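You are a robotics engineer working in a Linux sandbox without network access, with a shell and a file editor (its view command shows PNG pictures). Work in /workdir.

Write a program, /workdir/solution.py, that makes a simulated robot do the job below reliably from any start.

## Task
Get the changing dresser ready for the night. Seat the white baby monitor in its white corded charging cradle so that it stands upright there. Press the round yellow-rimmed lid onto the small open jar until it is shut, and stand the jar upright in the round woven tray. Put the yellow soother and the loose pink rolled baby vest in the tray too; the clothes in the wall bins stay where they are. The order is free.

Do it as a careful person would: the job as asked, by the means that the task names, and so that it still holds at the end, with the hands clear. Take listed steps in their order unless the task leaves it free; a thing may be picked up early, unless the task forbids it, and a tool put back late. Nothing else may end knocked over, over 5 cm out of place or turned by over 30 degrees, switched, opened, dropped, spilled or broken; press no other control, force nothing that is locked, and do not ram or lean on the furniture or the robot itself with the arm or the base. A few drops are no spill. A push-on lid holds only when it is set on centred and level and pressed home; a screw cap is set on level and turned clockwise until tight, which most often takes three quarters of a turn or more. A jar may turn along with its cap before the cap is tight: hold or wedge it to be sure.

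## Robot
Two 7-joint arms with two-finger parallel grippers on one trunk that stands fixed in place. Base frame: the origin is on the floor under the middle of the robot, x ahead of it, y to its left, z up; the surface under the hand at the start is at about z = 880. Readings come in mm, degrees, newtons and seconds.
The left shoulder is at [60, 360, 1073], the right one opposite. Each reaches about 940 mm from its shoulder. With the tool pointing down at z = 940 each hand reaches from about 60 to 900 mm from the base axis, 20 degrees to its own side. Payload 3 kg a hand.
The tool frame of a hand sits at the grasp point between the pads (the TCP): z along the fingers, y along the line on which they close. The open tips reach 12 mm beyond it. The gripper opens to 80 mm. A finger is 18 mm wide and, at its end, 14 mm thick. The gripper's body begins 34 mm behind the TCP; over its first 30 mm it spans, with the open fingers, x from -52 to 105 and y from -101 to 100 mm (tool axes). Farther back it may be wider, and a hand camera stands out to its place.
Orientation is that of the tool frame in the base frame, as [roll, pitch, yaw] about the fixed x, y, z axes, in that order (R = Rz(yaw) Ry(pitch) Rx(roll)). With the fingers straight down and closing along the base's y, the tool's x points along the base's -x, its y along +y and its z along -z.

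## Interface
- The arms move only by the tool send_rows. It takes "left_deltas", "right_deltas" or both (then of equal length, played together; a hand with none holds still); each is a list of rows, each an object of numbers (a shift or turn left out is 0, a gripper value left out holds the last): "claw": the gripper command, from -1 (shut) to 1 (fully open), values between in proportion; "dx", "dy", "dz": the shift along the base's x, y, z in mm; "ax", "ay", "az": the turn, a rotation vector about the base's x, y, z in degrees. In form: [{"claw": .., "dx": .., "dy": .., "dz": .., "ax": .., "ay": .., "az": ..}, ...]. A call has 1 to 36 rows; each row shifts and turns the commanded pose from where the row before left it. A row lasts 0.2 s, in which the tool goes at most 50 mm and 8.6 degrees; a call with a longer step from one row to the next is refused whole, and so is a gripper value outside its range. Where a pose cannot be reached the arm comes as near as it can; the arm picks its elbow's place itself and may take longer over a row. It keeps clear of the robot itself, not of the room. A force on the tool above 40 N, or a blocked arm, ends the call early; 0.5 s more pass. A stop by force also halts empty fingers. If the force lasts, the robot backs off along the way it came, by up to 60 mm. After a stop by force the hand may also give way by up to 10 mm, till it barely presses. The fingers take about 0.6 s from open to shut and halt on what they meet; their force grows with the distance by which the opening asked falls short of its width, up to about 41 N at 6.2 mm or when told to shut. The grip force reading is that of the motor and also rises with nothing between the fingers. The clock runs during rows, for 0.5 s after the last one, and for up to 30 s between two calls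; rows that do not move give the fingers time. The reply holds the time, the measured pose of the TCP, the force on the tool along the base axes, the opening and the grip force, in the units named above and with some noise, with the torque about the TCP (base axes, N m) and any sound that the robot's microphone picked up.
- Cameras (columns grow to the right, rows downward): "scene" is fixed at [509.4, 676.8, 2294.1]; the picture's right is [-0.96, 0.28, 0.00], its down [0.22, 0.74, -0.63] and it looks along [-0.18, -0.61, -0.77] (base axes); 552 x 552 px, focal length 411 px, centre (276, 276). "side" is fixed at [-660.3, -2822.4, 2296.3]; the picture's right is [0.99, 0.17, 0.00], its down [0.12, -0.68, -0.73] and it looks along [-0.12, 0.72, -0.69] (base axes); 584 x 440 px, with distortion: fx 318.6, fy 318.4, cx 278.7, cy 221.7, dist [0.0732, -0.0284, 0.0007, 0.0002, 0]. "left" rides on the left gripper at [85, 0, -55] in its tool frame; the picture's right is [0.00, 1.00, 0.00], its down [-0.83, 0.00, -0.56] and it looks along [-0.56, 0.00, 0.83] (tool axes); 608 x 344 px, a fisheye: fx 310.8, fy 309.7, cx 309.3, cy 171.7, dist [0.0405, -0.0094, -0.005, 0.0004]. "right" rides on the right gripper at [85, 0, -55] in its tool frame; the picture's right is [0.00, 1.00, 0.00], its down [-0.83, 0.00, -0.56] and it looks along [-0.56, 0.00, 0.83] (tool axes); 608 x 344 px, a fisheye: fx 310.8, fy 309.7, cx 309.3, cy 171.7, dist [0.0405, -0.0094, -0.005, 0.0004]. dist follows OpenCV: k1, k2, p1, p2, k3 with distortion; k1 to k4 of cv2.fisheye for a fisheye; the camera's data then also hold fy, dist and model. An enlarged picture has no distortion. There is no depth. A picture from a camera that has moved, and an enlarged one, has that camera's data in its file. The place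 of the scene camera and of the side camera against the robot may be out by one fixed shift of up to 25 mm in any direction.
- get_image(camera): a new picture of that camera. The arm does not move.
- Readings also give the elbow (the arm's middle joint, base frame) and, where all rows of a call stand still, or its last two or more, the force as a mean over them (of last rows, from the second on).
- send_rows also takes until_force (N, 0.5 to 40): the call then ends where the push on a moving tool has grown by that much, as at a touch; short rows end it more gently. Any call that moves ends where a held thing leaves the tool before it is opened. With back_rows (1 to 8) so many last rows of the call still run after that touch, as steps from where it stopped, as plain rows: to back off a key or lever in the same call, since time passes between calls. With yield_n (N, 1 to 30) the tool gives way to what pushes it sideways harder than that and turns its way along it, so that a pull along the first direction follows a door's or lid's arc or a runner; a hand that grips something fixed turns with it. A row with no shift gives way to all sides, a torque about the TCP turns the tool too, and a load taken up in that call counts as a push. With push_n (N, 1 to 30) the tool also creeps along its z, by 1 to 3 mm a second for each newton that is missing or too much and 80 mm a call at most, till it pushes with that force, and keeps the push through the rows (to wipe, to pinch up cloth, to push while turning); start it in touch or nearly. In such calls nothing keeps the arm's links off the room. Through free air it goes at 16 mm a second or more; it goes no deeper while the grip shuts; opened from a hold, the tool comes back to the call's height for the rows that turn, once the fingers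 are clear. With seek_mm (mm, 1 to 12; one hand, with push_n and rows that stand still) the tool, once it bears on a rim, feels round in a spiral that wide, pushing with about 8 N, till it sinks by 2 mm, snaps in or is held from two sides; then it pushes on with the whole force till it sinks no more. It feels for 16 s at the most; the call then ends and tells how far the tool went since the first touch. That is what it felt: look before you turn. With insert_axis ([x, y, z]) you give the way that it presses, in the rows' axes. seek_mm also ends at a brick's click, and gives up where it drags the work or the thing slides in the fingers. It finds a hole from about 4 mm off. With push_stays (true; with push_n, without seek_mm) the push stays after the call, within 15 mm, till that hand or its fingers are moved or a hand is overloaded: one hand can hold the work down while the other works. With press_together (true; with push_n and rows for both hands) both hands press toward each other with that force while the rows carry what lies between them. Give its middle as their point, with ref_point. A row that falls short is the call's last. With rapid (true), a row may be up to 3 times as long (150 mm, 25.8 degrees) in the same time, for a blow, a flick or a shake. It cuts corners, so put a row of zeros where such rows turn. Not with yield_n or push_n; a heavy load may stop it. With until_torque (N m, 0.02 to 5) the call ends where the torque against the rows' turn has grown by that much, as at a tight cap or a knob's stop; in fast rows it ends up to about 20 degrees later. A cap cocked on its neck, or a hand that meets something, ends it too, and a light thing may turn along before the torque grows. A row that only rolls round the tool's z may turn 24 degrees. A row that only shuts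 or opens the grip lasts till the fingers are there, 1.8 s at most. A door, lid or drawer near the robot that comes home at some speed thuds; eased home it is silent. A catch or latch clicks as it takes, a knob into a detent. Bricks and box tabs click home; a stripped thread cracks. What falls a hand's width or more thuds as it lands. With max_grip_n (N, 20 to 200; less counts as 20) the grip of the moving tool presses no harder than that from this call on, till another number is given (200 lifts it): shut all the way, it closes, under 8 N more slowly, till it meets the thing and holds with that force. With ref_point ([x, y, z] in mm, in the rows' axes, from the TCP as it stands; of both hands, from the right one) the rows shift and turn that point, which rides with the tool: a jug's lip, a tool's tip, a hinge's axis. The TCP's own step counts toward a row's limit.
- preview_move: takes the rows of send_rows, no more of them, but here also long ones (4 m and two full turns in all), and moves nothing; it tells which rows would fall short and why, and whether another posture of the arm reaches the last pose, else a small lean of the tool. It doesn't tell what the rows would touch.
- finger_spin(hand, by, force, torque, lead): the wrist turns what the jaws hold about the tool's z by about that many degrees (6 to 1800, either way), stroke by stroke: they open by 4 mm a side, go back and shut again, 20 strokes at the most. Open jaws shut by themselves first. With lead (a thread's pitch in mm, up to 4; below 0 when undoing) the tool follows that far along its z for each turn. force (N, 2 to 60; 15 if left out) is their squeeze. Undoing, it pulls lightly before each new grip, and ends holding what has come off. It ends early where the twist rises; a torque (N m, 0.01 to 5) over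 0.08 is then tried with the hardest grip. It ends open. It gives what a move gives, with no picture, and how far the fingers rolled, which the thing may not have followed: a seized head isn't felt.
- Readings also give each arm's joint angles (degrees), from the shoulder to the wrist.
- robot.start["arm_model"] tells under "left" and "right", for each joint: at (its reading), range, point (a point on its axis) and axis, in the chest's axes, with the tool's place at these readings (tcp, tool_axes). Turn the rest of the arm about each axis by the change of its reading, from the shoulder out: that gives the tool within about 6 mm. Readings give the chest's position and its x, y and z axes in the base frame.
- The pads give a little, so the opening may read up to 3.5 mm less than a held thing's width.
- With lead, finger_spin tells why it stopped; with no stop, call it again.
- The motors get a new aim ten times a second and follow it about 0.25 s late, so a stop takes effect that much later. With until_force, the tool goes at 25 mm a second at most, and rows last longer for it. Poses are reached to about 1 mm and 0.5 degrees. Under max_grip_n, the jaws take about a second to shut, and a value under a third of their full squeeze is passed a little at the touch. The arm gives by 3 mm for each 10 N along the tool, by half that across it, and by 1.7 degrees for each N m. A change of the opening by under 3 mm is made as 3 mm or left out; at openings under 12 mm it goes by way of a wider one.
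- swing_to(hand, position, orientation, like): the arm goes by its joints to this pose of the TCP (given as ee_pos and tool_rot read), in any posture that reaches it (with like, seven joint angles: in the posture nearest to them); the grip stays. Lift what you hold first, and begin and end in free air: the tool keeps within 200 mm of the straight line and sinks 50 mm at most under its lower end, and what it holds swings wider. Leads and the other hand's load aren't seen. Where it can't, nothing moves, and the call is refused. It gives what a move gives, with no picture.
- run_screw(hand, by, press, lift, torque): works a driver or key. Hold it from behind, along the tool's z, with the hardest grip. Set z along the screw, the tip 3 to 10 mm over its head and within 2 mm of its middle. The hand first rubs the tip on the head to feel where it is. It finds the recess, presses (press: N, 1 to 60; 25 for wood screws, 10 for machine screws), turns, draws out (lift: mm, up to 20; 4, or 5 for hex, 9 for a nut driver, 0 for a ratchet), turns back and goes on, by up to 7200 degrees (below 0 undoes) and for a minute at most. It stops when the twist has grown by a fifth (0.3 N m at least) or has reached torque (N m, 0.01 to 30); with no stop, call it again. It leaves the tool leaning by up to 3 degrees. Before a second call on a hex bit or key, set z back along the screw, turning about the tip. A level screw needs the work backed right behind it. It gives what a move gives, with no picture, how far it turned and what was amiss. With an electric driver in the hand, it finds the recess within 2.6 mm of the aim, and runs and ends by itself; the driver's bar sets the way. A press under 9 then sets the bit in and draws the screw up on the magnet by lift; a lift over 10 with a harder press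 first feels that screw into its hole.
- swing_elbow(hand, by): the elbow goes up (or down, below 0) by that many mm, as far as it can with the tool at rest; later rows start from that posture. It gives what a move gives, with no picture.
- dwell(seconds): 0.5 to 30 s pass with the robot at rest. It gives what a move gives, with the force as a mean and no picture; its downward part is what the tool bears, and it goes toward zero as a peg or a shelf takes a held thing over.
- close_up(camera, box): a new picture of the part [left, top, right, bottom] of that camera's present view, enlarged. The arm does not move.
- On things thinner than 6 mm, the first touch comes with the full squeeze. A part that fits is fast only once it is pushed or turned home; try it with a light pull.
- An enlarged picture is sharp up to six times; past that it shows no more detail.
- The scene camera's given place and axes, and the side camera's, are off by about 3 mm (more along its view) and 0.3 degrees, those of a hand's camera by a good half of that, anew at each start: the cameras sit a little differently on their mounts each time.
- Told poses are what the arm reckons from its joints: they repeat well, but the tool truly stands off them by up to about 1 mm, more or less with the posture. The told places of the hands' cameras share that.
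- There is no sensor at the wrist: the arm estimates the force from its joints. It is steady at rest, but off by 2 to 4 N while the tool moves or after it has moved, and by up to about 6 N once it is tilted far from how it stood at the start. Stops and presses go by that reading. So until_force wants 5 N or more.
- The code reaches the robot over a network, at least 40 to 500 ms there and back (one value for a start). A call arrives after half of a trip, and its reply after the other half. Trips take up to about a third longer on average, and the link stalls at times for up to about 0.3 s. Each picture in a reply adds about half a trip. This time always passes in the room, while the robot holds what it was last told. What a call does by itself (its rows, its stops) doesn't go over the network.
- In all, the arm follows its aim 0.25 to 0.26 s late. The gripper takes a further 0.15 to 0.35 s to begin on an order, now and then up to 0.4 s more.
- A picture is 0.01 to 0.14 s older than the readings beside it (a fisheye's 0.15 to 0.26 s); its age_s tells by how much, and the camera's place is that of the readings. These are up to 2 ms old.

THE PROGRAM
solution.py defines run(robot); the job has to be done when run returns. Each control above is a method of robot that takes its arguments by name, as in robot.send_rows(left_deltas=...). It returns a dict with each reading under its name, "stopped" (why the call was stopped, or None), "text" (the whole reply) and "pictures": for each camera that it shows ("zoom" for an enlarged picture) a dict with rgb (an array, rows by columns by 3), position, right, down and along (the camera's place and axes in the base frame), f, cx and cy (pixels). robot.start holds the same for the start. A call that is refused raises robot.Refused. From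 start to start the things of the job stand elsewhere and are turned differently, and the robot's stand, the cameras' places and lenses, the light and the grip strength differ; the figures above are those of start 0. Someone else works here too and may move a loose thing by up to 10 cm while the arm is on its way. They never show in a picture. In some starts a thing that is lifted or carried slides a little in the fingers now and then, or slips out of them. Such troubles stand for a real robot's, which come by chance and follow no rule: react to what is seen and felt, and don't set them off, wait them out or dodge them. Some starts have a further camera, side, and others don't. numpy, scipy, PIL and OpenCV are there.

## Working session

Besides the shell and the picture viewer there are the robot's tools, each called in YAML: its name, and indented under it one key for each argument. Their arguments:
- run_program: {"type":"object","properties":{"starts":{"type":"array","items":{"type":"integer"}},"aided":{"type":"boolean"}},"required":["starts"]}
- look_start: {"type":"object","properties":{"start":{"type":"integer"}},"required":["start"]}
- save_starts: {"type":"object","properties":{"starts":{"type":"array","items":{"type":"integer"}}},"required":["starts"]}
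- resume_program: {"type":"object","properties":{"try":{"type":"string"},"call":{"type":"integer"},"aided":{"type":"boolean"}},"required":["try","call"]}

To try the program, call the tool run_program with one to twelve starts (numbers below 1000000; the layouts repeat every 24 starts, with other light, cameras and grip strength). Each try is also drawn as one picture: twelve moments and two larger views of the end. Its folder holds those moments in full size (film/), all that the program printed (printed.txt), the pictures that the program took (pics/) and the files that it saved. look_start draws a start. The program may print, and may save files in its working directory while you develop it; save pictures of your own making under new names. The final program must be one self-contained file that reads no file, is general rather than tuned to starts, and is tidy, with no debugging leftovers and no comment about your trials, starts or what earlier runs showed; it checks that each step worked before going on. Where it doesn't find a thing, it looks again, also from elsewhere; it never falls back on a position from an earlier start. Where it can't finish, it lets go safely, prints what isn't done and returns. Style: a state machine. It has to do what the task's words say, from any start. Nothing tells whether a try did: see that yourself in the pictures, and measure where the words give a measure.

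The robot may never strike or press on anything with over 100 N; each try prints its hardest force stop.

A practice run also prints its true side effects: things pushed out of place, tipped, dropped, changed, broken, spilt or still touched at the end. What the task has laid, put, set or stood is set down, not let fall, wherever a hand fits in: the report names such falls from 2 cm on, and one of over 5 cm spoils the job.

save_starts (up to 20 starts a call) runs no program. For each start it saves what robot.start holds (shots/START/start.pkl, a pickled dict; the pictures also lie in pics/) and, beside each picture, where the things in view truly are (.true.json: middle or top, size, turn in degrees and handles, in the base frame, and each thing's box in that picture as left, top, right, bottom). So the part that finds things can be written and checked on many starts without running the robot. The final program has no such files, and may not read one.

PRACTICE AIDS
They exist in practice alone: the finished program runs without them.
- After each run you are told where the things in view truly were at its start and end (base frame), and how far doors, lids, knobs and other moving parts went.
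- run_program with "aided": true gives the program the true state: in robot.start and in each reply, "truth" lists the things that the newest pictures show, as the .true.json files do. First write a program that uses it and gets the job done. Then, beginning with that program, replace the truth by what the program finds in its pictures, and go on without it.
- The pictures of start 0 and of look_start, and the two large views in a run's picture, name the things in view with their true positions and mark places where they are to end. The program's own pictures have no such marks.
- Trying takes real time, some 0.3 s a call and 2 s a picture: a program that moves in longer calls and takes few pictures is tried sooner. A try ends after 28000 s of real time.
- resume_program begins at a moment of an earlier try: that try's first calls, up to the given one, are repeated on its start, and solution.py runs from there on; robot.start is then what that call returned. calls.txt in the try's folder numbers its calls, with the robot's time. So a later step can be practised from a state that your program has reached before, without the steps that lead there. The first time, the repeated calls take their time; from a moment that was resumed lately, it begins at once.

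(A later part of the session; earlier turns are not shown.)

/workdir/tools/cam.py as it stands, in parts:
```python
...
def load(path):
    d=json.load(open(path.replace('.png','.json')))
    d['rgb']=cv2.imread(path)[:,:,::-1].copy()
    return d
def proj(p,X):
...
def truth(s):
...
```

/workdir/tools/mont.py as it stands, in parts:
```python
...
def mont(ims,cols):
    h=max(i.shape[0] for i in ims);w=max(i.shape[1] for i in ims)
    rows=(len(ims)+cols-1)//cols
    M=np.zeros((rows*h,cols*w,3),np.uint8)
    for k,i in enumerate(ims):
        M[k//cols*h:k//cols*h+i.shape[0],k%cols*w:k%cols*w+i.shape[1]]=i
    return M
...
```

View /workdir/view/a.png

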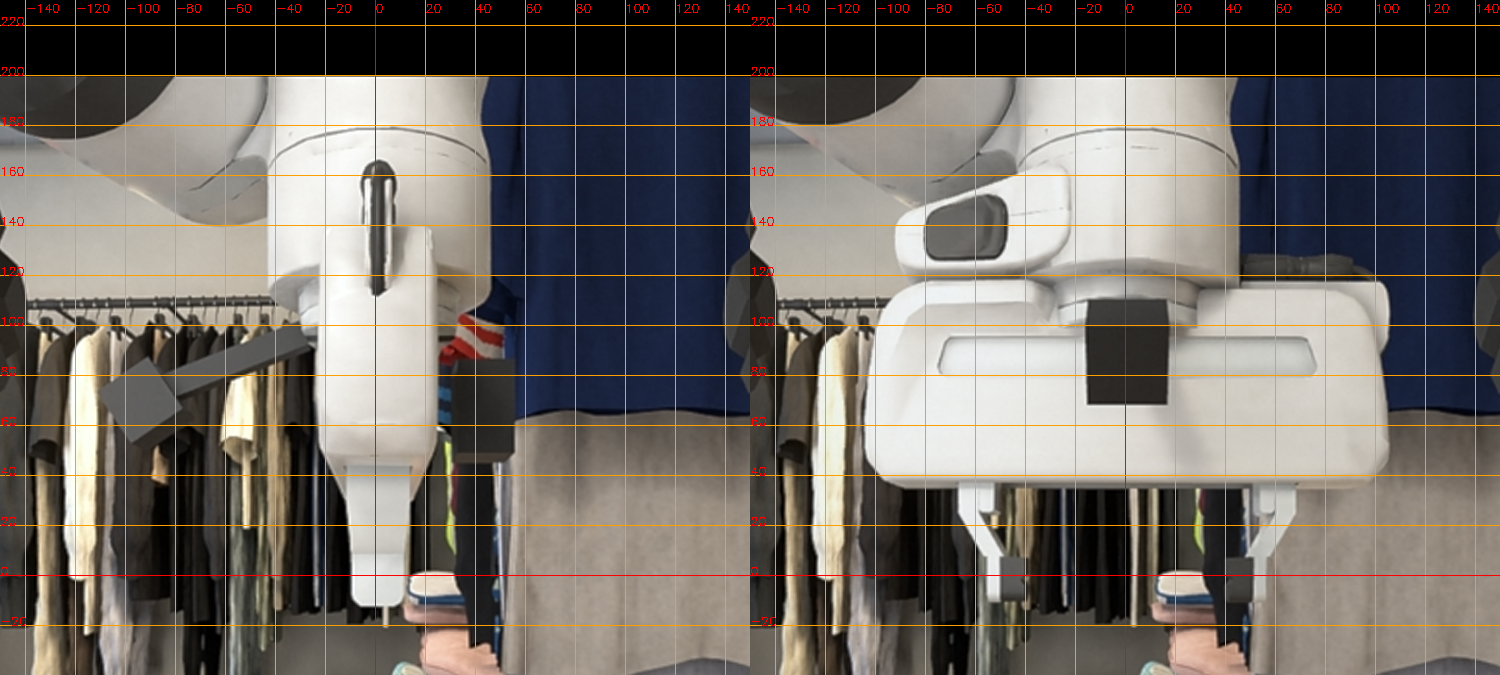

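```bash
cd /workdir; cat >> tools/cam.py <<'E'
def room(s):
    T=truth(s); c=T['monitor cradle seat']; o=np.array(c['top'][:2]+[0.])
    ps=np.array([t['centre'][:2] for n,t in T.items() if 'week' in n]); d=ps[np.argmax(ps[:,1])]-ps[np.argmin(ps[:,1])]; a=np.arctan2(d[1],d[0])-np.pi/2
    return o,a
def RZ(a): return np.array([[np.cos(a),-np.sin(a),0],[np.sin(a),np.cos(a),0],[0,0,1]])
def poses(s):
    T=truth(s); o,a=room(s); P={}
    for k,n in dict(monitor='baby monitor',jar='clay mask jar',tray='seagrass tray',soother='soother',vest='rolled baby vest').items():
        P[k]=(np.array(T[n]['centre'][:2]+[880.]),T[n]['yaw'])
    P['cradle']=(o+[0,0,880],np.degrees(a)-90); P['lid']=(o+RZ(a)@[-343.4,-60,880],0)
    return P
E
python3 - <<'E'
import sys; sys.path.insert(0,'tools')
from cam import *
np.set_printoptions(suppress=True,precision=2,linewidth=200)
rng=np.random.default_rng(0)
S={}
for s in range(24):
  P=poses(s);o,a=room(s)
  for h in ('left','right'):
    p=load(f'shots/{s}/pics/000_{h}.png'); im=cv2.GaussianBlur(p['rgb'].astype(np.float32),(0,0),.8)+4
    def samp(X):
        uv=proj(p,X); ok=(uv[:,0]>2)&(uv[:,0]<605)&(uv[:,1]>2)&(uv[:,1]<245); uv=uv[ok].round().astype(int); return im[uv[:,1],uv[:,0]]
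    W=samp((rng.uniform([-400,-750,880],[110,130,880],(4000,3))@RZ(a).T)+o); w=np.median(np.log(W/W[:,1:2]),0); wg=np.median(W[:,1])
    if h=='left': print(s,np.median(W,0),w,end=' | ')
    else: print(np.median(W,0),w)
    def add(n,k,L):
        c=samp(L@RZ(np.radians(P[k][1])).T+P[k][0]); f=np.log(c/c[:,1:2])-w; f[:,1]=np.log(c[:,1]/wg); S.setdefault(n,[]).append(f)
    U=lambda lo,hi:rng.uniform(lo,hi,(200,3))
    t=rng.uniform(0,6.28,200); ring=lambda r,z:np.c_[r*np.cos(t),r*np.sin(t),0*t+z]
    f=np.log(W/W[:,1:2])-w; f[:,1]=np.log(W[:,1]/wg); S.setdefault('table',[]).append(f)
    add('monitor','monitor',U([-26,-10,6],[26,10,100])); add('aerial','monitor',U([19,-1,122],[20,1,138]))
    add('cradle','cradle',U([-52,-30,26],[52,35,28])); add('display','cradle',U([-12,-50,12],[12,-50,22]))
    add('jar','jar',ring(29,46)); add('clay','jar',U([-10,-10,42],[10,10,44]))
    add('lid','lid',ring(31,8)); add('ring','lid',ring(24,8)); add('soother','soother',U([14,-13,3],[21,13,3])*np.c_[np.sign(t-3.14),0*t+1,0*t+1]); add('teat','soother',U([-2,-2,20],[2,2,26]))
    add('vest','vest',U([-15,-24,12],[15,24,35])); add('trayfloor','tray',U([-80,-80,7],[80,80,7])); add('traywall','tray',ring(146,30))
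img=np.full((900,1200,3),255,np.uint8)
cols=dict(table=(200,200,200),monitor=(255,128,0),aerial=(255,0,0),cradle=(255,0,255),display=(0,255,0),jar=(128,0,128),clay=(0,128,0),lid=(0,200,255),ring=(0,60,0),soother=(0,140,140),teat=(255,255,0),vest=(140,140,255),trayfloor=(0,60,140),traywall=(0,0,60))
for i,(n,f) in enumerate(S.items()):
    f=np.vstack(f); print(n,len(f),'a',np.percentile(f[:,0],[2,10,50,90,98]),'b',np.percentile(f[:,2],[2,10,50,90,98]),'l',np.percentile(f[:,1],[2,50,98]))
    for a_,l,b_ in f[rng.permutation(len(f))[:(20000 if n=='table' else 1500)]]: cv2.circle(img,(int(800+b_*350),int(250-a_*500)),1,cols[n],-1)
    cv2.putText(img,n,(10,300+22*i),0,.6,cols[n],2)
for v in np.arange(-2,1.1,.25): cv2.putText(img,str(v),(int(800+v*350),890),0,.4,(0,0,0)); cv2.putText(img,str(v),(1160,int(250-v*500)),0,.4,(0,0,0))
cv2.imwrite('view/a.png',img)
E
```

```text
0 [157.18 127.88  87.85] [ 0.22  0.   -0.38] | [135.55 109.64  74.13] [ 0.22  0.   -0.4 ]
1 [144.89 115.82  78.34] [ 0.23  0.   -0.4 ] | [145.69 113.19  73.95] [ 0.24  0.   -0.42]
2 [145.87 115.35  77.39] [ 0.24  0.   -0.41] | [133.16 106.    72.02] [ 0.23  0.   -0.39]
3 [165.76 137.42  91.9 ] [ 0.19  0.   -0.4 ] | [128.97 103.94  68.74] [ 0.21  0.   -0.41]
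4 [158.67 125.99  82.96] [ 0.22  0.   -0.4 ] | [134.4  107.4   71.19] [ 0.23  0.   -0.4 ]
5 [154.02 121.27  83.  ] [ 0.23  0.   -0.39] | [147.22 119.25  79.67] [ 0.21  0.   -0.39]
6 [163.47 135.32  91.86] [ 0.2   0.   -0.39] | [136.97 110.69  74.  ] [ 0.22  0.   -0.39]
7 [158.36 124.44  83.11] [ 0.24  0.   -0.41] | [155.03 126.36  86.35] [ 0.21  0.   -0.38]
8 [153.92 123.34  84.28] [ 0.23  0.   -0.4 ] | [141.71 112.9   75.49] [ 0.24  0.   -0.41]
9 [127.91  97.7   62.37] [ 0.27  0.   -0.44] | [111.62  86.97  56.13] [ 0.27  0.   -0.44]
10 [177.52 146.86 100.42] [ 0.19  0.   -0.37] | [147.52 115.1   76.85] [ 0.25  0.   -0.41]
11 [153.03 124.54  86.93] [ 0.21  0.   -0.36] | [104.61  83.61  55.2 ] [ 0.25  0.   -0.42]
12 [150.57 120.51  81.61] [ 0.23  0.   -0.4 ] | [150.64 123.15  83.83] [ 0.2   0.   -0.38]
13 [159.   125.42  80.15] [ 0.23  0.   -0.43] | [139.3  106.57  69.67] [ 0.27  0.   -0.43]
14 [165.3  134.1   92.62] [ 0.2   0.   -0.36] | [153.67 121.9   80.85] [ 0.23  0.   -0.41]
15 [154.91 124.93  85.32] [ 0.21  0.   -0.39] | [120.65  93.12  62.26] [ 0.27  0.   -0.41]
16 [119.74  94.52  63.13] [ 0.23  0.   -0.39] | [156.31 117.51  76.71] [ 0.27  0.   -0.42]
17 [161.79 133.34  92.35] [ 0.2   0.   -0.37] | [169.51 135.46  92.82] [ 0.23  0.   -0.38]
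18 [175.14 137.77  92.12] [ 0.24  0.   -0.42] | [161.26 126.66  83.88] [ 0.24  0.   -0.42]
19 [132.29 107.    73.78] [ 0.21  0.   -0.37] | [143.73 117.1   79.16] [ 0.2   0.   -0.39]
20 [164.23 136.06  93.81] [ 0.19  0.   -0.38] | [138.   109.28  72.39] [ 0.22  0.   -0.4 ]
21 [141.35 111.84  75.36] [ 0.23  0.   -0.4 ] | [147.65 115.7   78.56] [ 0.24  0.   -0.39]
22 [149.57 120.26  81.88] [ 0.22  0.   -0.39] | [130.23 104.41  69.8 ] [ 0.24  0.   -0.42]
23 [158.51 126.56  86.97] [ 0.23  0.   -0.39] | [165.58 132.51  91.49] [ 0.21  0.   -0.37]
table 125914 a [-0.18 -0.05  0.    0.15  0.18] b [-0.41 -0.28  0.    0.08  0.3 ] l [-1.26  0.    0.38]
monitor 6312 a [-0.31 -0.2  -0.15 -0.12 -0.09] b [0.19 0.24 0.29 0.33 0.38] l [-0.62  0.35  0.66]
aerial 5027 a [-0.37 -0.35 -0.32 -0.28 -0.24] b [0.37 0.4  0.44 0.46 0.49] l [-0.16  0.08  0.48]
cradle 7642 a [-0.19 -0.18 -0.16 -0.15 -0.14] b [0.27 0.28 0.29 0.31 0.32] l [-0.05  0.29  0.5 ]
display 8551 a [-1.08 -0.96 -0.7  -0.24 -0.15] b [-0.33 -0.19 -0.04  0.28  0.39] l [-0.76  0.2   0.52]
jar 4815 a [-0.28 -0.24 -0.17 -0.11 -0.04] b [0.06 0.1  0.23 0.3  0.33] l [-0.59  0.03  0.37]
clay 4587 a [-0.31 -0.29 -0.27 -0.25 -0.24] b [0.07 0.08 0.09 0.13 0.18] l [-0.38 -0.12  0.12]
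lid 1839 a [-0.15 -0.    0.03  0.05  0.06] b [-1.08 -0.94 -0.79 -0.5  -0.23] l [-0.04  0.21  0.36]
ring 1851 a [-0.41 -0.33 -0.22 -0.07  0.02] b [-0.81 -0.69 -0.35  0.06  0.27] l [-0.14  0.03  0.45]
soother 4973 a [-0.11 -0.03  0.01  0.04  0.05] b [-0.87 -0.83 -0.72 -0.21  0.12] l [-0.07  0.16  0.48]
teat 5011 a [-0.13 -0.12 -0.09 -0.06 -0.03] b [-0.07  0.02  0.1   0.14  0.16] l [-0.03  0.35  0.6 ]
vest 2015 a [0.02 0.02 0.04 0.08 0.11] b [0.27 0.3  0.33 0.35 0.37] l [-0.21  0.17  0.39]
trayfloor 8629 a [0.1  0.12 0.15 0.17 0.18] b [-0.38 -0.33 -0.26 -0.19 -0.15] l [-0.64 -0.43 -0.23]
traywall 6723 a [0.01 0.04 0.1  0.17 0.22] b [-0.54 -0.39 -0.23 -0.1  -0.04] l [-1.27 -0.6   0.01]
```

View /workdir/view/a.png

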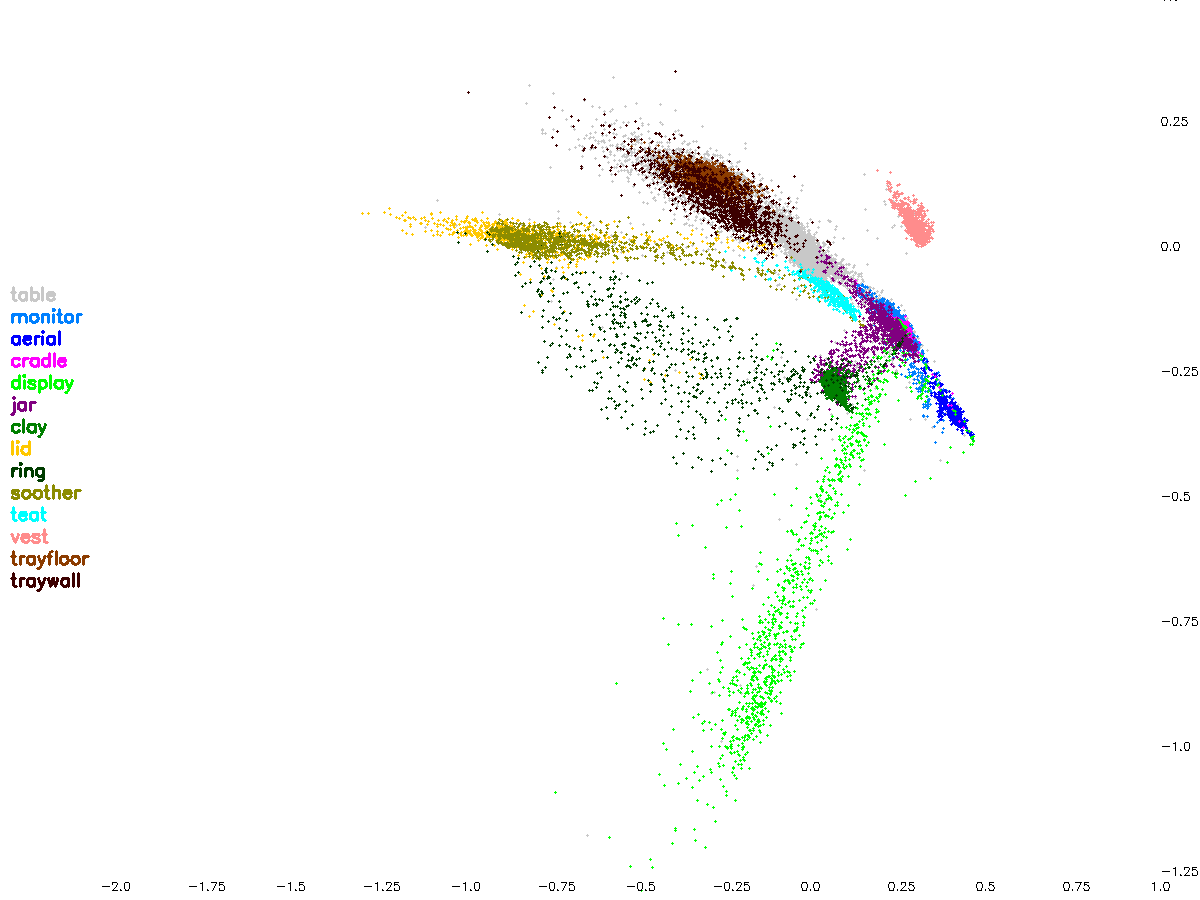

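```bash
cd /workdir; mkdir -p src; cat > src/a_head.py <<'E'
"""Get the changing dresser ready for the night.

The hand cameras find the things by colour and fit their known shapes to the pictures.  A planner
picks the hand, the grip and the way that keep clear of everything, and a state machine works
through the jobs, looking again before and after every step.  Units: mm, degrees, newtons.
"""
import itertools
from collections import Counter, namedtuple
from functools import cached_property

import cv2
import numpy as np
from scipy.spatial.transform import Rotation

TABLE = 880.0
HANDS = ("left", "right")
UP = np.array([0.0, 0.0, 1.0])


# ---------------------------------------------------------------------------------- geometry

def frame(position=(0, 0, 0), yaw=0.0, pitch=0.0, roll=0.0):
    pose = np.eye(4)
    pose[:3, :3] = Rotation.from_euler("xyz", [roll, pitch, yaw], degrees=True).as_matrix()
    pose[:3, 3] = position
    return pose


def apply(pose, points):
    """Points of a frame (or of a stack of frames) in the parent's axes."""
    points = np.asarray(points, float)
    shift = pose[..., :3, 3] if points.ndim == 1 else pose[..., None, :3, 3]
    return points @ np.swapaxes(pose[..., :3, :3], -1, -2) + shift


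def inverse(pose):
    return np.linalg.inv(pose)


def shifted(pose, by):
    return frame(by) @ pose


def turned(pose, rotation, about):
    """The pose turned by a rotation vector about a point."""
    turn = np.eye(4)
    turn[:3, :3] = Rotation.from_rotvec(rotation, degrees=True).as_matrix()
    turn[:3, 3] = about - turn[:3, :3] @ about
    return turn @ pose


def angle_between(a, b):
    return np.degrees(np.arccos(np.clip(a @ b / np.linalg.norm(a) / np.linalg.norm(b), -1, 1)))


def heading(pose):
    """Yaw of a frame whose y axis is about level."""
    return np.degrees(np.arctan2(-pose[..., 0, 1], pose[..., 1, 1]))


def wrapped(angle):
    return (angle + 180) % 360 - 180


def lathe(profile, x=0.0, y=0.0, sides=48):
    """Vertices of a body of revolution from its (radius, height) pairs."""
    around = np.linspace(0, 2 * np.pi, sides, endpoint=False)
    return np.array([(x + r * np.cos(a), y + r * np.sin(a), z) for r, z in profile for a in around])


def block(low, high, radius=0.0):
    """Vertices of a box with rounded edges."""
    low, high = np.array(low, float), np.array(high, float)
    ways = np.array([w for w in itertools.product((0, 1, 2), repeat=3) if max(w) == 2], float)
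    ways /= np.linalg.norm(ways, axis=1, keepdims=True)
    corners = np.array(list(itertools.product((-1, 1), repeat=3)))[:, None]
    points = (low + high) / 2 + corners * ((high - low) / 2 - radius + radius * ways)
    return np.unique(points.reshape(-1, 3).round(3), axis=0)


def shell(low, high, spacing):
    """Points spread over the faces of a box."""
    axes = [np.linspace(a, b, int(np.ceil(abs(b - a) / spacing)) + 1) for a, b in zip(low, high)]
    grid = np.array(list(itertools.product(*axes)))
    return grid[((grid == low) | (grid == high)).any(axis=1)]

E
cat > src/b_things.py <<'E'

# ------------------------------------------------------------------------- the things and the room

# A convex piece of a thing as a camera sees it; a patch has a colour but no outline to fit.
Part = namedtuple("Part", "points colour patch", defaults=(False,))
# A box to keep `pad` away from; `rounded` makes it a cylinder and `wall` a hollow one.
Solid = namedtuple("Solid", "low high pad rounded wall", defaults=(False, 0.0))
# A way to hold a thing, in its own frame: grasp point, width, and the hand's yaws and tilts.
Grip = namedtuple("Grip", "point width yaws tilts cost", defaults=(0.0,))
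# Ways a thing comes to rest, as (pitch, roll, step of the yaws that look different).
Rest = namedtuple("Rest", "pitch roll step")

ANY_YAW = tuple(range(0, 360, 15))
TRAY_FLOOR = 6.0
TRAY_INNER = 135.0
SEAT = np.array([6.0, 0.0, 28.0])
LID_HOME = 43.0


class Kind:
    """What a thing looks like, what room it takes and how it is held.  Its origin is under it."""

    def __init__(self, parts, solids, rests, grips=(), squeeze=30):
        self.parts, self.solids, self.rests = parts, solids, rests
        self.grips, self.squeeze = grips, squeeze
        self.points = np.vstack([part.points for part in parts])
        body = parts[0].points
        self.middle = (body.min(axis=0) + body.max(axis=0)) / 2
        self.round = rests[0].step == 360

    def resting(self, rest, x, y, yaw, floor):
        """The pose with the thing's middle over (x, y) and its lowest point on the floor."""
        pose = frame(yaw=yaw) @ frame(pitch=rest.pitch, roll=rest.roll)
        middle = apply(pose, self.middle)
        return shifted(pose, (x - middle[0], y - middle[1], floor - self.lowest(pose)))

    def lowest(self, pose):
        return apply(pose, self.points)[:, 2].min()


def cylinder(radius, bottom, top, pad, x=0.0, y=0.0, wall=0.0):
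    return Solid((x - radius, y - radius, bottom), (x + radius, y + radius, top), pad, True, wall)


def lid_parts(z):
    return [Part(lathe([(35.3, z), (35.3, z + 7.5), (33.5, z + 9.5)]), "yellow"),
            Part(lathe([(25.3, z + 8.0)]), "label")]


JAR_BODY = Part(lathe([(28.5, 0), (31.0, 3), (31.0, 44), (31.6, 45), (31.6, 49)]), "pale")
KINDS = {
    "cradle": Kind(
        [Part(block((-50, -60, 4), (50, 60, 28), 7), "pale"),
         Part(block((36, -39, 24), (50, 39, 60), 4), "pale"),
         Part(block((-51, -12, 13), (-50, 12, 21)), "green", True)],
        [Solid((-50, -60, 0), (50, 60, 28), 4), Solid((36, -39, 28), (50, 39, 60), 3)],
        [Rest(0, 0, 20)]),
    "tray": Kind(
        [Part(lathe([(150, 0), (151, 24), (149, 48)]), "wicker")],
        [cylinder(153, 0, 48, 4, wall=153 - TRAY_INNER)],
        [Rest(0, 0, 360)]),
    "jar": Kind(
        [JAR_BODY, Part(lathe([(14, 42)], sides=12), "green", True)],
        [cylinder(32, 0, 49, 6)],
        [Rest(0, 0, 360)],
        [Grip((0, 0, 30), 62, ANY_YAW, (0, 15, -15))]),
    "lid": Kind(
        lid_parts(0),
        [cylinder(36, 0, 10, 4)],
        [Rest(0, 0, 360)],
        [Grip((0, 0, 13.3), 71, ANY_YAW, (0,))], squeeze=35),
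    "shut jar": Kind(
        [JAR_BODY] + lid_parts(LID_HOME),
        [cylinder(32, 0, 43, 6), cylinder(36, 43, 53, 6)],
        [Rest(0, 0, 360)],
        [Grip((0, 0, 30), 62, ANY_YAW, (0, 15, -15))]),
    "monitor": Kind(
        [Part(block((-17, -33, 0), (17, 33, 112), 10), "pale"),
         Part(lathe([(4.7, 108), (4.7, 142)], y=-19.5, sides=12), "pale"),
         Part(lathe([(2.5, 120), (2.5, 139)], y=-19.5, sides=8), "blue", True)],
        [Solid((-17, -33, 0), (17, 33, 106), 10), cylinder(5, 106, 142, 10, y=-19.5)],
        [Rest(0, 0, 30), Rest(90, 0, 30), Rest(-90, 0, 30), Rest(0, 90, 30), Rest(0, -90, 30)],
        [Grip((0, 0, 97), 66, (0, 180), (45,)), Grip((0, 6, 94), 34, (-90,), (40,), 0.5)], squeeze=35),
    "soother": Kind(
        [Part(block((-18, -25, 0), (18, 25, 3.6), 1.5), "yellow"),
         Part(lathe([(5.5, 4), (5.5, 13)], sides=12), "teat"),
         Part(lathe([(5.5, 14), (8.2, 22), (7.5, 26), (3.5, 31)], sides=12), "teat")],
        [Solid((-18, -25, 0), (18, 25, 4), 4), cylinder(8.5, 4, 31, 5)],
        [Rest(0, 0, 30)],
        [Grip((0, 0, 21), 16, ANY_YAW, (0, 15, 30, -15))], squeeze=20),
    "vest": Kind(
        [Part(block((-34, -24, 0), (34, 24, 45), 17), "pink")],
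        [Solid((-33, -23, 0), (33, 23, 45), 4)],
        [Rest(0, 0, 30)],
        [Grip((0, 0, 24), 48, (0, 180), (0, 15, 30, -15))], squeeze=20),
}

# The furniture in the cradle's frame: x to the wall, y to the left, z up from the dresser's top.
TOP_LOW, TOP_HIGH = np.array([-420.0, -790.0]), np.array([135.0, 145.0])
FURNITURE = [
    Solid((140, -2000, -880), (400, 2000, 1600), 15),       # wall
    Solid((95, 45, 0), (140, 135, 165), 10),                # socket, plug and cord
    Solid((-3, -960, 260), (140, -28, 410), 15),            # wall bins
    Solid((-20, 5, 405), (140, 40, 485), 15),               # shelf bracket
    Solid((-65, -1180, 480), (140, 115, 800), 20),          # shelf with its toys
    Solid((-220, -1300, 800), (140, 300, 1600), 20),        # wall cupboards
    Solid((-380, -1200, 0), (-130, -795, 60), 15),          # nappies and wipes
    Solid((-130, -1200, 0), (140, -880, 160), 15),          # wipes warmer
    Solid((-360, 520, 50), (140, 1500, 1100), 20),          # hanging clothes
]

E
cat > src/c_vision.py <<'E'

# ------------------------------------------------------------------------------------ vision

WOOD = np.array([0.23, -0.41])     # log(red / green) and log(blue / green) of the dresser's top
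Sighting = namedtuple("Sighting", "pose fill edge seen score")


def ramp(value, low, high):
    return np.clip((value - low) / (high - low), 0, 1)


class Picture:
    """One picture of a hand camera: its lens and how far each pixel has each colour."""

    def __init__(self, data, wood=None):
        self.rgb = np.asarray(data["rgb"])
        self.position = np.asarray(data["position"], float)
        self.axes = np.array([data["right"], data["down"], data["along"]], float)
        self.focal = np.array([data["f"], data.get("fy", data["f"])], float)
        self.centre = np.array([data["cx"], data["cy"]], float)
        self.fisheye = np.r_[np.asarray(data["dist"])[::-1], 1.0] if data.get("model") == "fisheye" else None
        self.size = np.array(self.rgb.shape[1::-1])
        self.hidden = np.zeros(self.rgb.shape[:2], np.uint8)
        self.wood = WOOD if wood is None else wood

    def project(self, points):
        local = (np.asarray(points, float) - self.position) @ self.axes.T
        if self.fisheye is None:
            return self.centre + self.focal * local[..., :2] / np.maximum(local[..., 2:], 1.0)
        off = np.linalg.norm(local[..., :2], axis=-1, keepdims=True) + 1e-9
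        angle = np.minimum(np.arctan2(off, local[..., 2:]), 1.6)
        return self.centre + self.focal * local[..., :2] / off * angle * np.polyval(self.fisheye, angle ** 2)

    def on_level(self, pixel, z):
        """The point at height z that a pixel shows, or None above the horizon."""
        flat = (np.asarray(pixel, float) - self.centre) / self.focal
        if self.fisheye is None:
            ray = np.r_[flat, 1.0] @ self.axes
        else:
            angle = bent = np.linalg.norm(flat) + 1e-9
            for _ in range(8):
                angle = bent / np.polyval(self.fisheye, angle ** 2)
            ray = np.r_[flat / bent * np.sin(angle), np.cos(angle)] @ self.axes
        reach = (z - self.position[2]) / min(ray[2], -1e-9)
        return self.position + ray * reach if ray[2] < -0.1 and reach > 0 else None

    def pixels_per_mm(self, point):
        return self.focal[0] / np.linalg.norm(point - self.position)

    def contains(self, pixels, margin=0):
        return ((pixels >= margin) & (pixels <= self.size - 1 - margin)).all(axis=-1)

    @cached_property
    def colours(self):
        """Shares from 0 to 1, judged against the wood so that light and colour cast drop out."""
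        smooth = cv2.GaussianBlur(self.rgb.astype(np.float32), (0, 0), 0.8) + 4
        chroma = np.log(smooth[..., [0, 2]] / smooth[..., [1]])
        sample = chroma[::4, ::4].reshape(-1, 2)
        for radius in (0.12, 0.08, 0.06):
            near = sample[np.linalg.norm(sample - self.wood, axis=1) < radius]
            if len(near) > 0.15 * len(sample):
                self.wood = np.clip(np.median(near, axis=0), WOOD - 0.08, WOOD + 0.08)
        red, blue = np.moveaxis(chroma - self.wood.astype(np.float32), -1, 0)
        cool, rosy = 0.88 * blue - 0.47 * red, 0.47 * blue + 0.88 * red
        pink = ramp(rosy, 0.05, 0.15) * ramp(cool, 0.04, 0.14)
        green = ramp(-rosy, 0.07, 0.17) * ramp(-red, 0.12, 0.22)
        yellow = ramp(-rosy, 0.08, 0.24) * ramp(-cool, 0.1, 0.3) * (1 - green)
        pale = np.maximum(ramp(cool, 0.08, 0.24) * (1 - pink), green)
        return {"pink": pink, "green": green, "yellow": yellow, "pale": pale,
                "label": np.minimum(1 - yellow, ramp(np.maximum(cool, -2 * red), 0.05, 0.2)),
                "blue": ramp(cool, 0.38, 0.48),
                "teat": ramp(-red, -0.02, 0.06) * ramp(cool, -0.45, -0.15),
                "wicker": ramp(-cool, 0.06, 0.2) * ramp(rosy, -0.2, -0.1)}

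    def outline(self, points):
        """Points along the silhouette of a convex body, a few pixels apart."""
        rays = points - self.position
        sight = rays.mean(axis=0) / np.linalg.norm(rays.mean(axis=0))
        across = np.cross(sight, self.axes[1])
        across /= np.linalg.norm(across)
        plane = rays @ np.array([across, np.cross(sight, across)]).T / np.maximum(rays @ sight, 1.0)[:, None]
        hull = cv2.convexHull((1000 * plane).astype(np.float32), returnPoints=False).ravel()
        hull = np.r_[hull, hull[0]]
        run = np.r_[0, np.cumsum(np.linalg.norm(np.diff(plane[hull], axis=0), axis=1))]
        steps = np.linspace(0, run[-1], int(np.clip(run[-1] * self.focal[0] / 3, 16, 140)), endpoint=False)
        return np.column_stack([np.interp(steps, run, points[hull, i]) for i in range(3)])

    def paint(self, canvas, points, value=1):
        """Fill the silhouette of a convex body on a canvas of the picture's size."""
        if ((points - self.position) @ self.axes[2]).max() > 0:
            pixels = np.clip(self.project(self.outline(points)), -5000, 5000)
            cv2.fillPoly(canvas, [np.round(pixels * 8).astype(np.int32)], value, shift=3)

    def mask_of(self, bodies, grow=0):
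        canvas = np.zeros_like(self.hidden)
        for points in bodies:
            self.paint(canvas, points)
        return cv2.dilate(canvas, np.ones((2 * grow + 1, 2 * grow + 1), np.uint8))


def sample(image, pixels):
    pixels = pixels.astype(np.float32)
    return cv2.remap(image, pixels[..., 0], pixels[..., 1], cv2.INTER_LINEAR, borderMode=cv2.BORDER_REPLICATE)


def inside_polygon(pixels, polygon):
    sides = np.roll(polygon, -1, axis=0) - polygon
    offset = pixels[:, None] - polygon
    cross = sides[:, 0] * offset[..., 1] - sides[:, 1] * offset[..., 0]
    return (cross > 0).all(axis=1) | (cross < 0).all(axis=1)


def find_edges(picture, kind, pose, hidden, reach):
    """Search across the expected outline, `reach` mm each way, for where the colour ends.

    Returns the visible outline points, their normals and the pixel offsets (NaN without an edge).
    """
    parts = [part for part in kind.parts if not part.patch]
    outlines = [picture.outline(apply(pose, part.points)) for part in parts]
    polygons = [picture.project(points) for points in outlines]
    scale = picture.pixels_per_mm(apply(pose, kind.middle))
    window = int(np.clip(1.5 * scale, 2, 5))
    span = int(np.clip(reach * scale, 2, 45))
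    steps = np.arange(-span - window, span + window + 1)
    found = []
    for index, (part, points, pixels) in enumerate(zip(parts, outlines, polygons)):
        tangents = np.roll(pixels, -1, axis=0) - np.roll(pixels, 1, axis=0)
        normals = tangents[:, ::-1] * (1, -1) / (np.linalg.norm(tangents, axis=1, keepdims=True) + 1e-9)
        normals *= np.sign(np.sum(normals * (pixels - pixels.mean(axis=0))))
        keep = picture.contains(pixels, window + 1) & (sample(hidden, pixels[None])[0] == 0)
        for other, polygon in enumerate(polygons):
            if other > index or (other < index and parts[other].colour == part.colour):
                keep &= ~inside_polygon(pixels + normals, polygon)
        if not keep.any():
            continue
        points, pixels, normals = points[keep], pixels[keep], normals[keep]
        line = pixels[:, None] + steps[:, None] * normals[:, None]
        profile = sample(picture.colours[part.colour], line)
        blocked = (sample(hidden, line) > 0) | ~picture.contains(line)
        views = np.lib.stride_tricks.sliding_window_view(profile, 2 * window + 1, axis=1)
        drop = views[..., :window].mean(axis=2) - views[..., window + 1:].mean(axis=2)
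        drop[np.lib.stride_tricks.sliding_window_view(blocked, 2 * window + 1, axis=1).any(axis=2)] = 0
        places = steps[window:-window]
        rows, best = np.arange(len(points)), np.argmax(drop - 0.3 * np.abs(places) / span, axis=1)
        view = views[rows, best]
        level = (view - view[:, -1:]) / np.maximum(view[:, :1] - view[:, -1:], 0.1)
        offsets = places[best] - window - 0.5 + np.clip(level, 0, 1).sum(axis=1)
        found.append((points, normals, np.where(drop[rows, best] > 0.35, offsets, np.nan)))
    if not found:
        return np.zeros((0, 3)), np.zeros((0, 2)), np.zeros(0)
    return tuple(np.concatenate(column) for column in zip(*found))


def freedoms_on_table(kind, pose):
    """Ways a pose may change, as rows of (shift, turn), each scaled by how far it is likely to."""
    ways = [(30, 0, 0, 0, 0, 0), (0, 30, 0, 0, 0, 0)]
    if not (kind.round and abs(pose[2, 2]) > 0.99):
        ways.append((0, 0, 0, 0, 0, 20))
    return np.array(ways, float)


def fit(picture, kind, pose, hidden, freedoms=None, reaches=(14, 10, 7, 5, 3, 2, 2)):
    """Move a pose within its freedoms till the thing's outline lies on the picture's edges."""
    freedoms = freedoms_on_table(kind, pose) if freedoms is None else freedoms
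    total = np.zeros(len(freedoms))
    for reach in reaches:
        points, normals, offsets = find_edges(picture, kind, pose, hidden, reach)
        hit = ~np.isnan(offsets)
        if hit.sum() < 6:
            break
        points, normals, offsets = points[hit], normals[hit], offsets[hit]
        middle = apply(pose, kind.middle)
        scale = picture.pixels_per_mm(middle)
        speeds = freedoms[:, None, :3] + np.cross(np.radians(freedoms[:, None, 3:]), points - middle)
        slopes = ((picture.project(points + 1e-3 * speeds) - picture.project(points)) * normals).sum(axis=2).T / 1e-3
        spread, step = max(0.35 * reach * scale, 0.8), np.zeros(len(freedoms))
        for _ in range(3):
            weights = 1 / (1 + ((offsets - slopes @ step) / spread) ** 2) ** 2 / (3 * spread) ** 2
            step = np.linalg.solve(slopes.T @ (weights[:, None] * slopes) + np.eye(len(freedoms)),
                                   slopes.T @ (weights * offsets) - total)
        total += step
        change = step @ freedoms
        pose = shifted(turned(pose, change[3:], middle), change[:3])
    return judge(picture, kind, pose, hidden)


def judge(picture, kind, pose, hidden):
    """How well a pose explains the picture: colours inside, edges around, and the share in view."""
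    labels = np.zeros_like(hidden)
    for index, part in enumerate(kind.parts):
        picture.paint(labels, apply(pose, part.points), index + 1)
    left, top, width, height = cv2.boundingRect(labels)
    box = np.s_[top:top + height, left:left + width]
    shown = labels[box] * (hidden[box] == 0)
    whole = cv2.contourArea(cv2.convexHull(picture.project(apply(pose, kind.points)).astype(np.float32)))
    if np.count_nonzero(shown) < 20:
        return Sighting(pose, 0.0, 0.0, 0.0, 0.0)
    shares = [(part, picture.colours[part.colour][box][shown == index + 1]) for index, part in enumerate(kind.parts)]
    fill = np.concatenate([share for part, share in shares]).mean()
    marks = [share.mean() for part, share in shares if part.colour != kind.parts[0].colour and len(share) > 3]
    offsets = find_edges(picture, kind, pose, hidden, 3)[2]
    slack = max(1.2, 1.2 * picture.pixels_per_mm(apply(pose, kind.middle)))
    edge = np.nan_to_num(1 / (1 + (offsets / slack) ** 4)).mean() if len(offsets) else 0.0
    seen = min(1.0, np.count_nonzero(shown) / max(whole, 1.0))
    return Sighting(pose, fill, edge, seen, fill ** 2 * (0.3 + 0.7 * edge) * (0.6 + 0.4 * min(marks, default=1.0)))


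def blobs(picture, kind, region):
    """Middles of the patches of a thing's colours that are large enough to be it, largest first."""
    colours = {part.colour for part in kind.parts[:1]}
    mask = ((sum(picture.colours[colour] for colour in colours) > 0.5) & region).astype(np.uint8)
    mask = cv2.morphologyEx(mask, cv2.MORPH_OPEN, np.ones((3, 3), np.uint8))
    contours = cv2.findContours(mask, cv2.RETR_EXTERNAL, cv2.CHAIN_APPROX_SIMPLE)[0]
    extent = np.sort(np.ptp(kind.parts[0].points, axis=0))
    for contour in sorted(contours, key=cv2.contourArea, reverse=True)[:8]:
        moments = cv2.moments(contour)
        if moments["m00"] > 12:
            pixel = np.array([moments["m10"], moments["m01"]]) / moments["m00"]
            point = picture.on_level(pixel, TABLE + kind.middle[2])
            if point is not None and moments["m00"] > 0.12 * extent[1] * extent[2] * picture.pixels_per_mm(point) ** 2:
                yield pixel

E
cat > tools/build.sh <<'E'
#!/bin/bash
cd /workdir; cat src/[a-y]_*.py > core.py
if [ "$1" = final ]; then cp core.py solution.py; elif [ -n "$1" ]; then cat core.py "$@" > solution.py; fi
E
chmod +x tools/build.sh; tools/build.sh; cat > tools/colmap.py <<'E'
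import sys; sys.path[:0]=['/workdir','/workdir/tools']
from core import *
import cam; from mont import mont
def colmap(p):
    C=p.colours
    o=np.zeros(p.rgb.shape,np.float32)
    for n,c in dict(pale=(255,255,255),wicker=(0,70,140),yellow=(0,230,255),pink=(200,120,255),green=(0,200,0),blue=(255,80,0)).items():
        a=C[n][...,None]; o=o*(1-a)+a*np.array(c)
    return o.astype(np.uint8)
if __name__=='__main__':
    ims=[]
    for f in sys.argv[1:]:
        p=Picture(cam.load(f)); ims+= [p.rgb[:,:,::-1],colmap(p)]; print(p.wood)
    cv2.imwrite('/workdir/view/a.jpg',mont(ims,4)[:,:])
E
python3 tools/colmap.py shots/{9,13}/pics/000_left.png shots/{11,16}/pics/000_right.png runs/004_start0/pics/{042_left,079_left,131_right,150_right}.png
```

```text
[ 0.25522241 -0.42402181]
[ 0.21411906 -0.41139698]
[ 0.21694192 -0.38862884]
[ 0.26445013 -0.40738732]
[ 0.198906   -0.35555786]
[ 0.21261084 -0.35219625]
[ 0.21685398 -0.39435959]
[ 0.2065219 -0.3881748]
```

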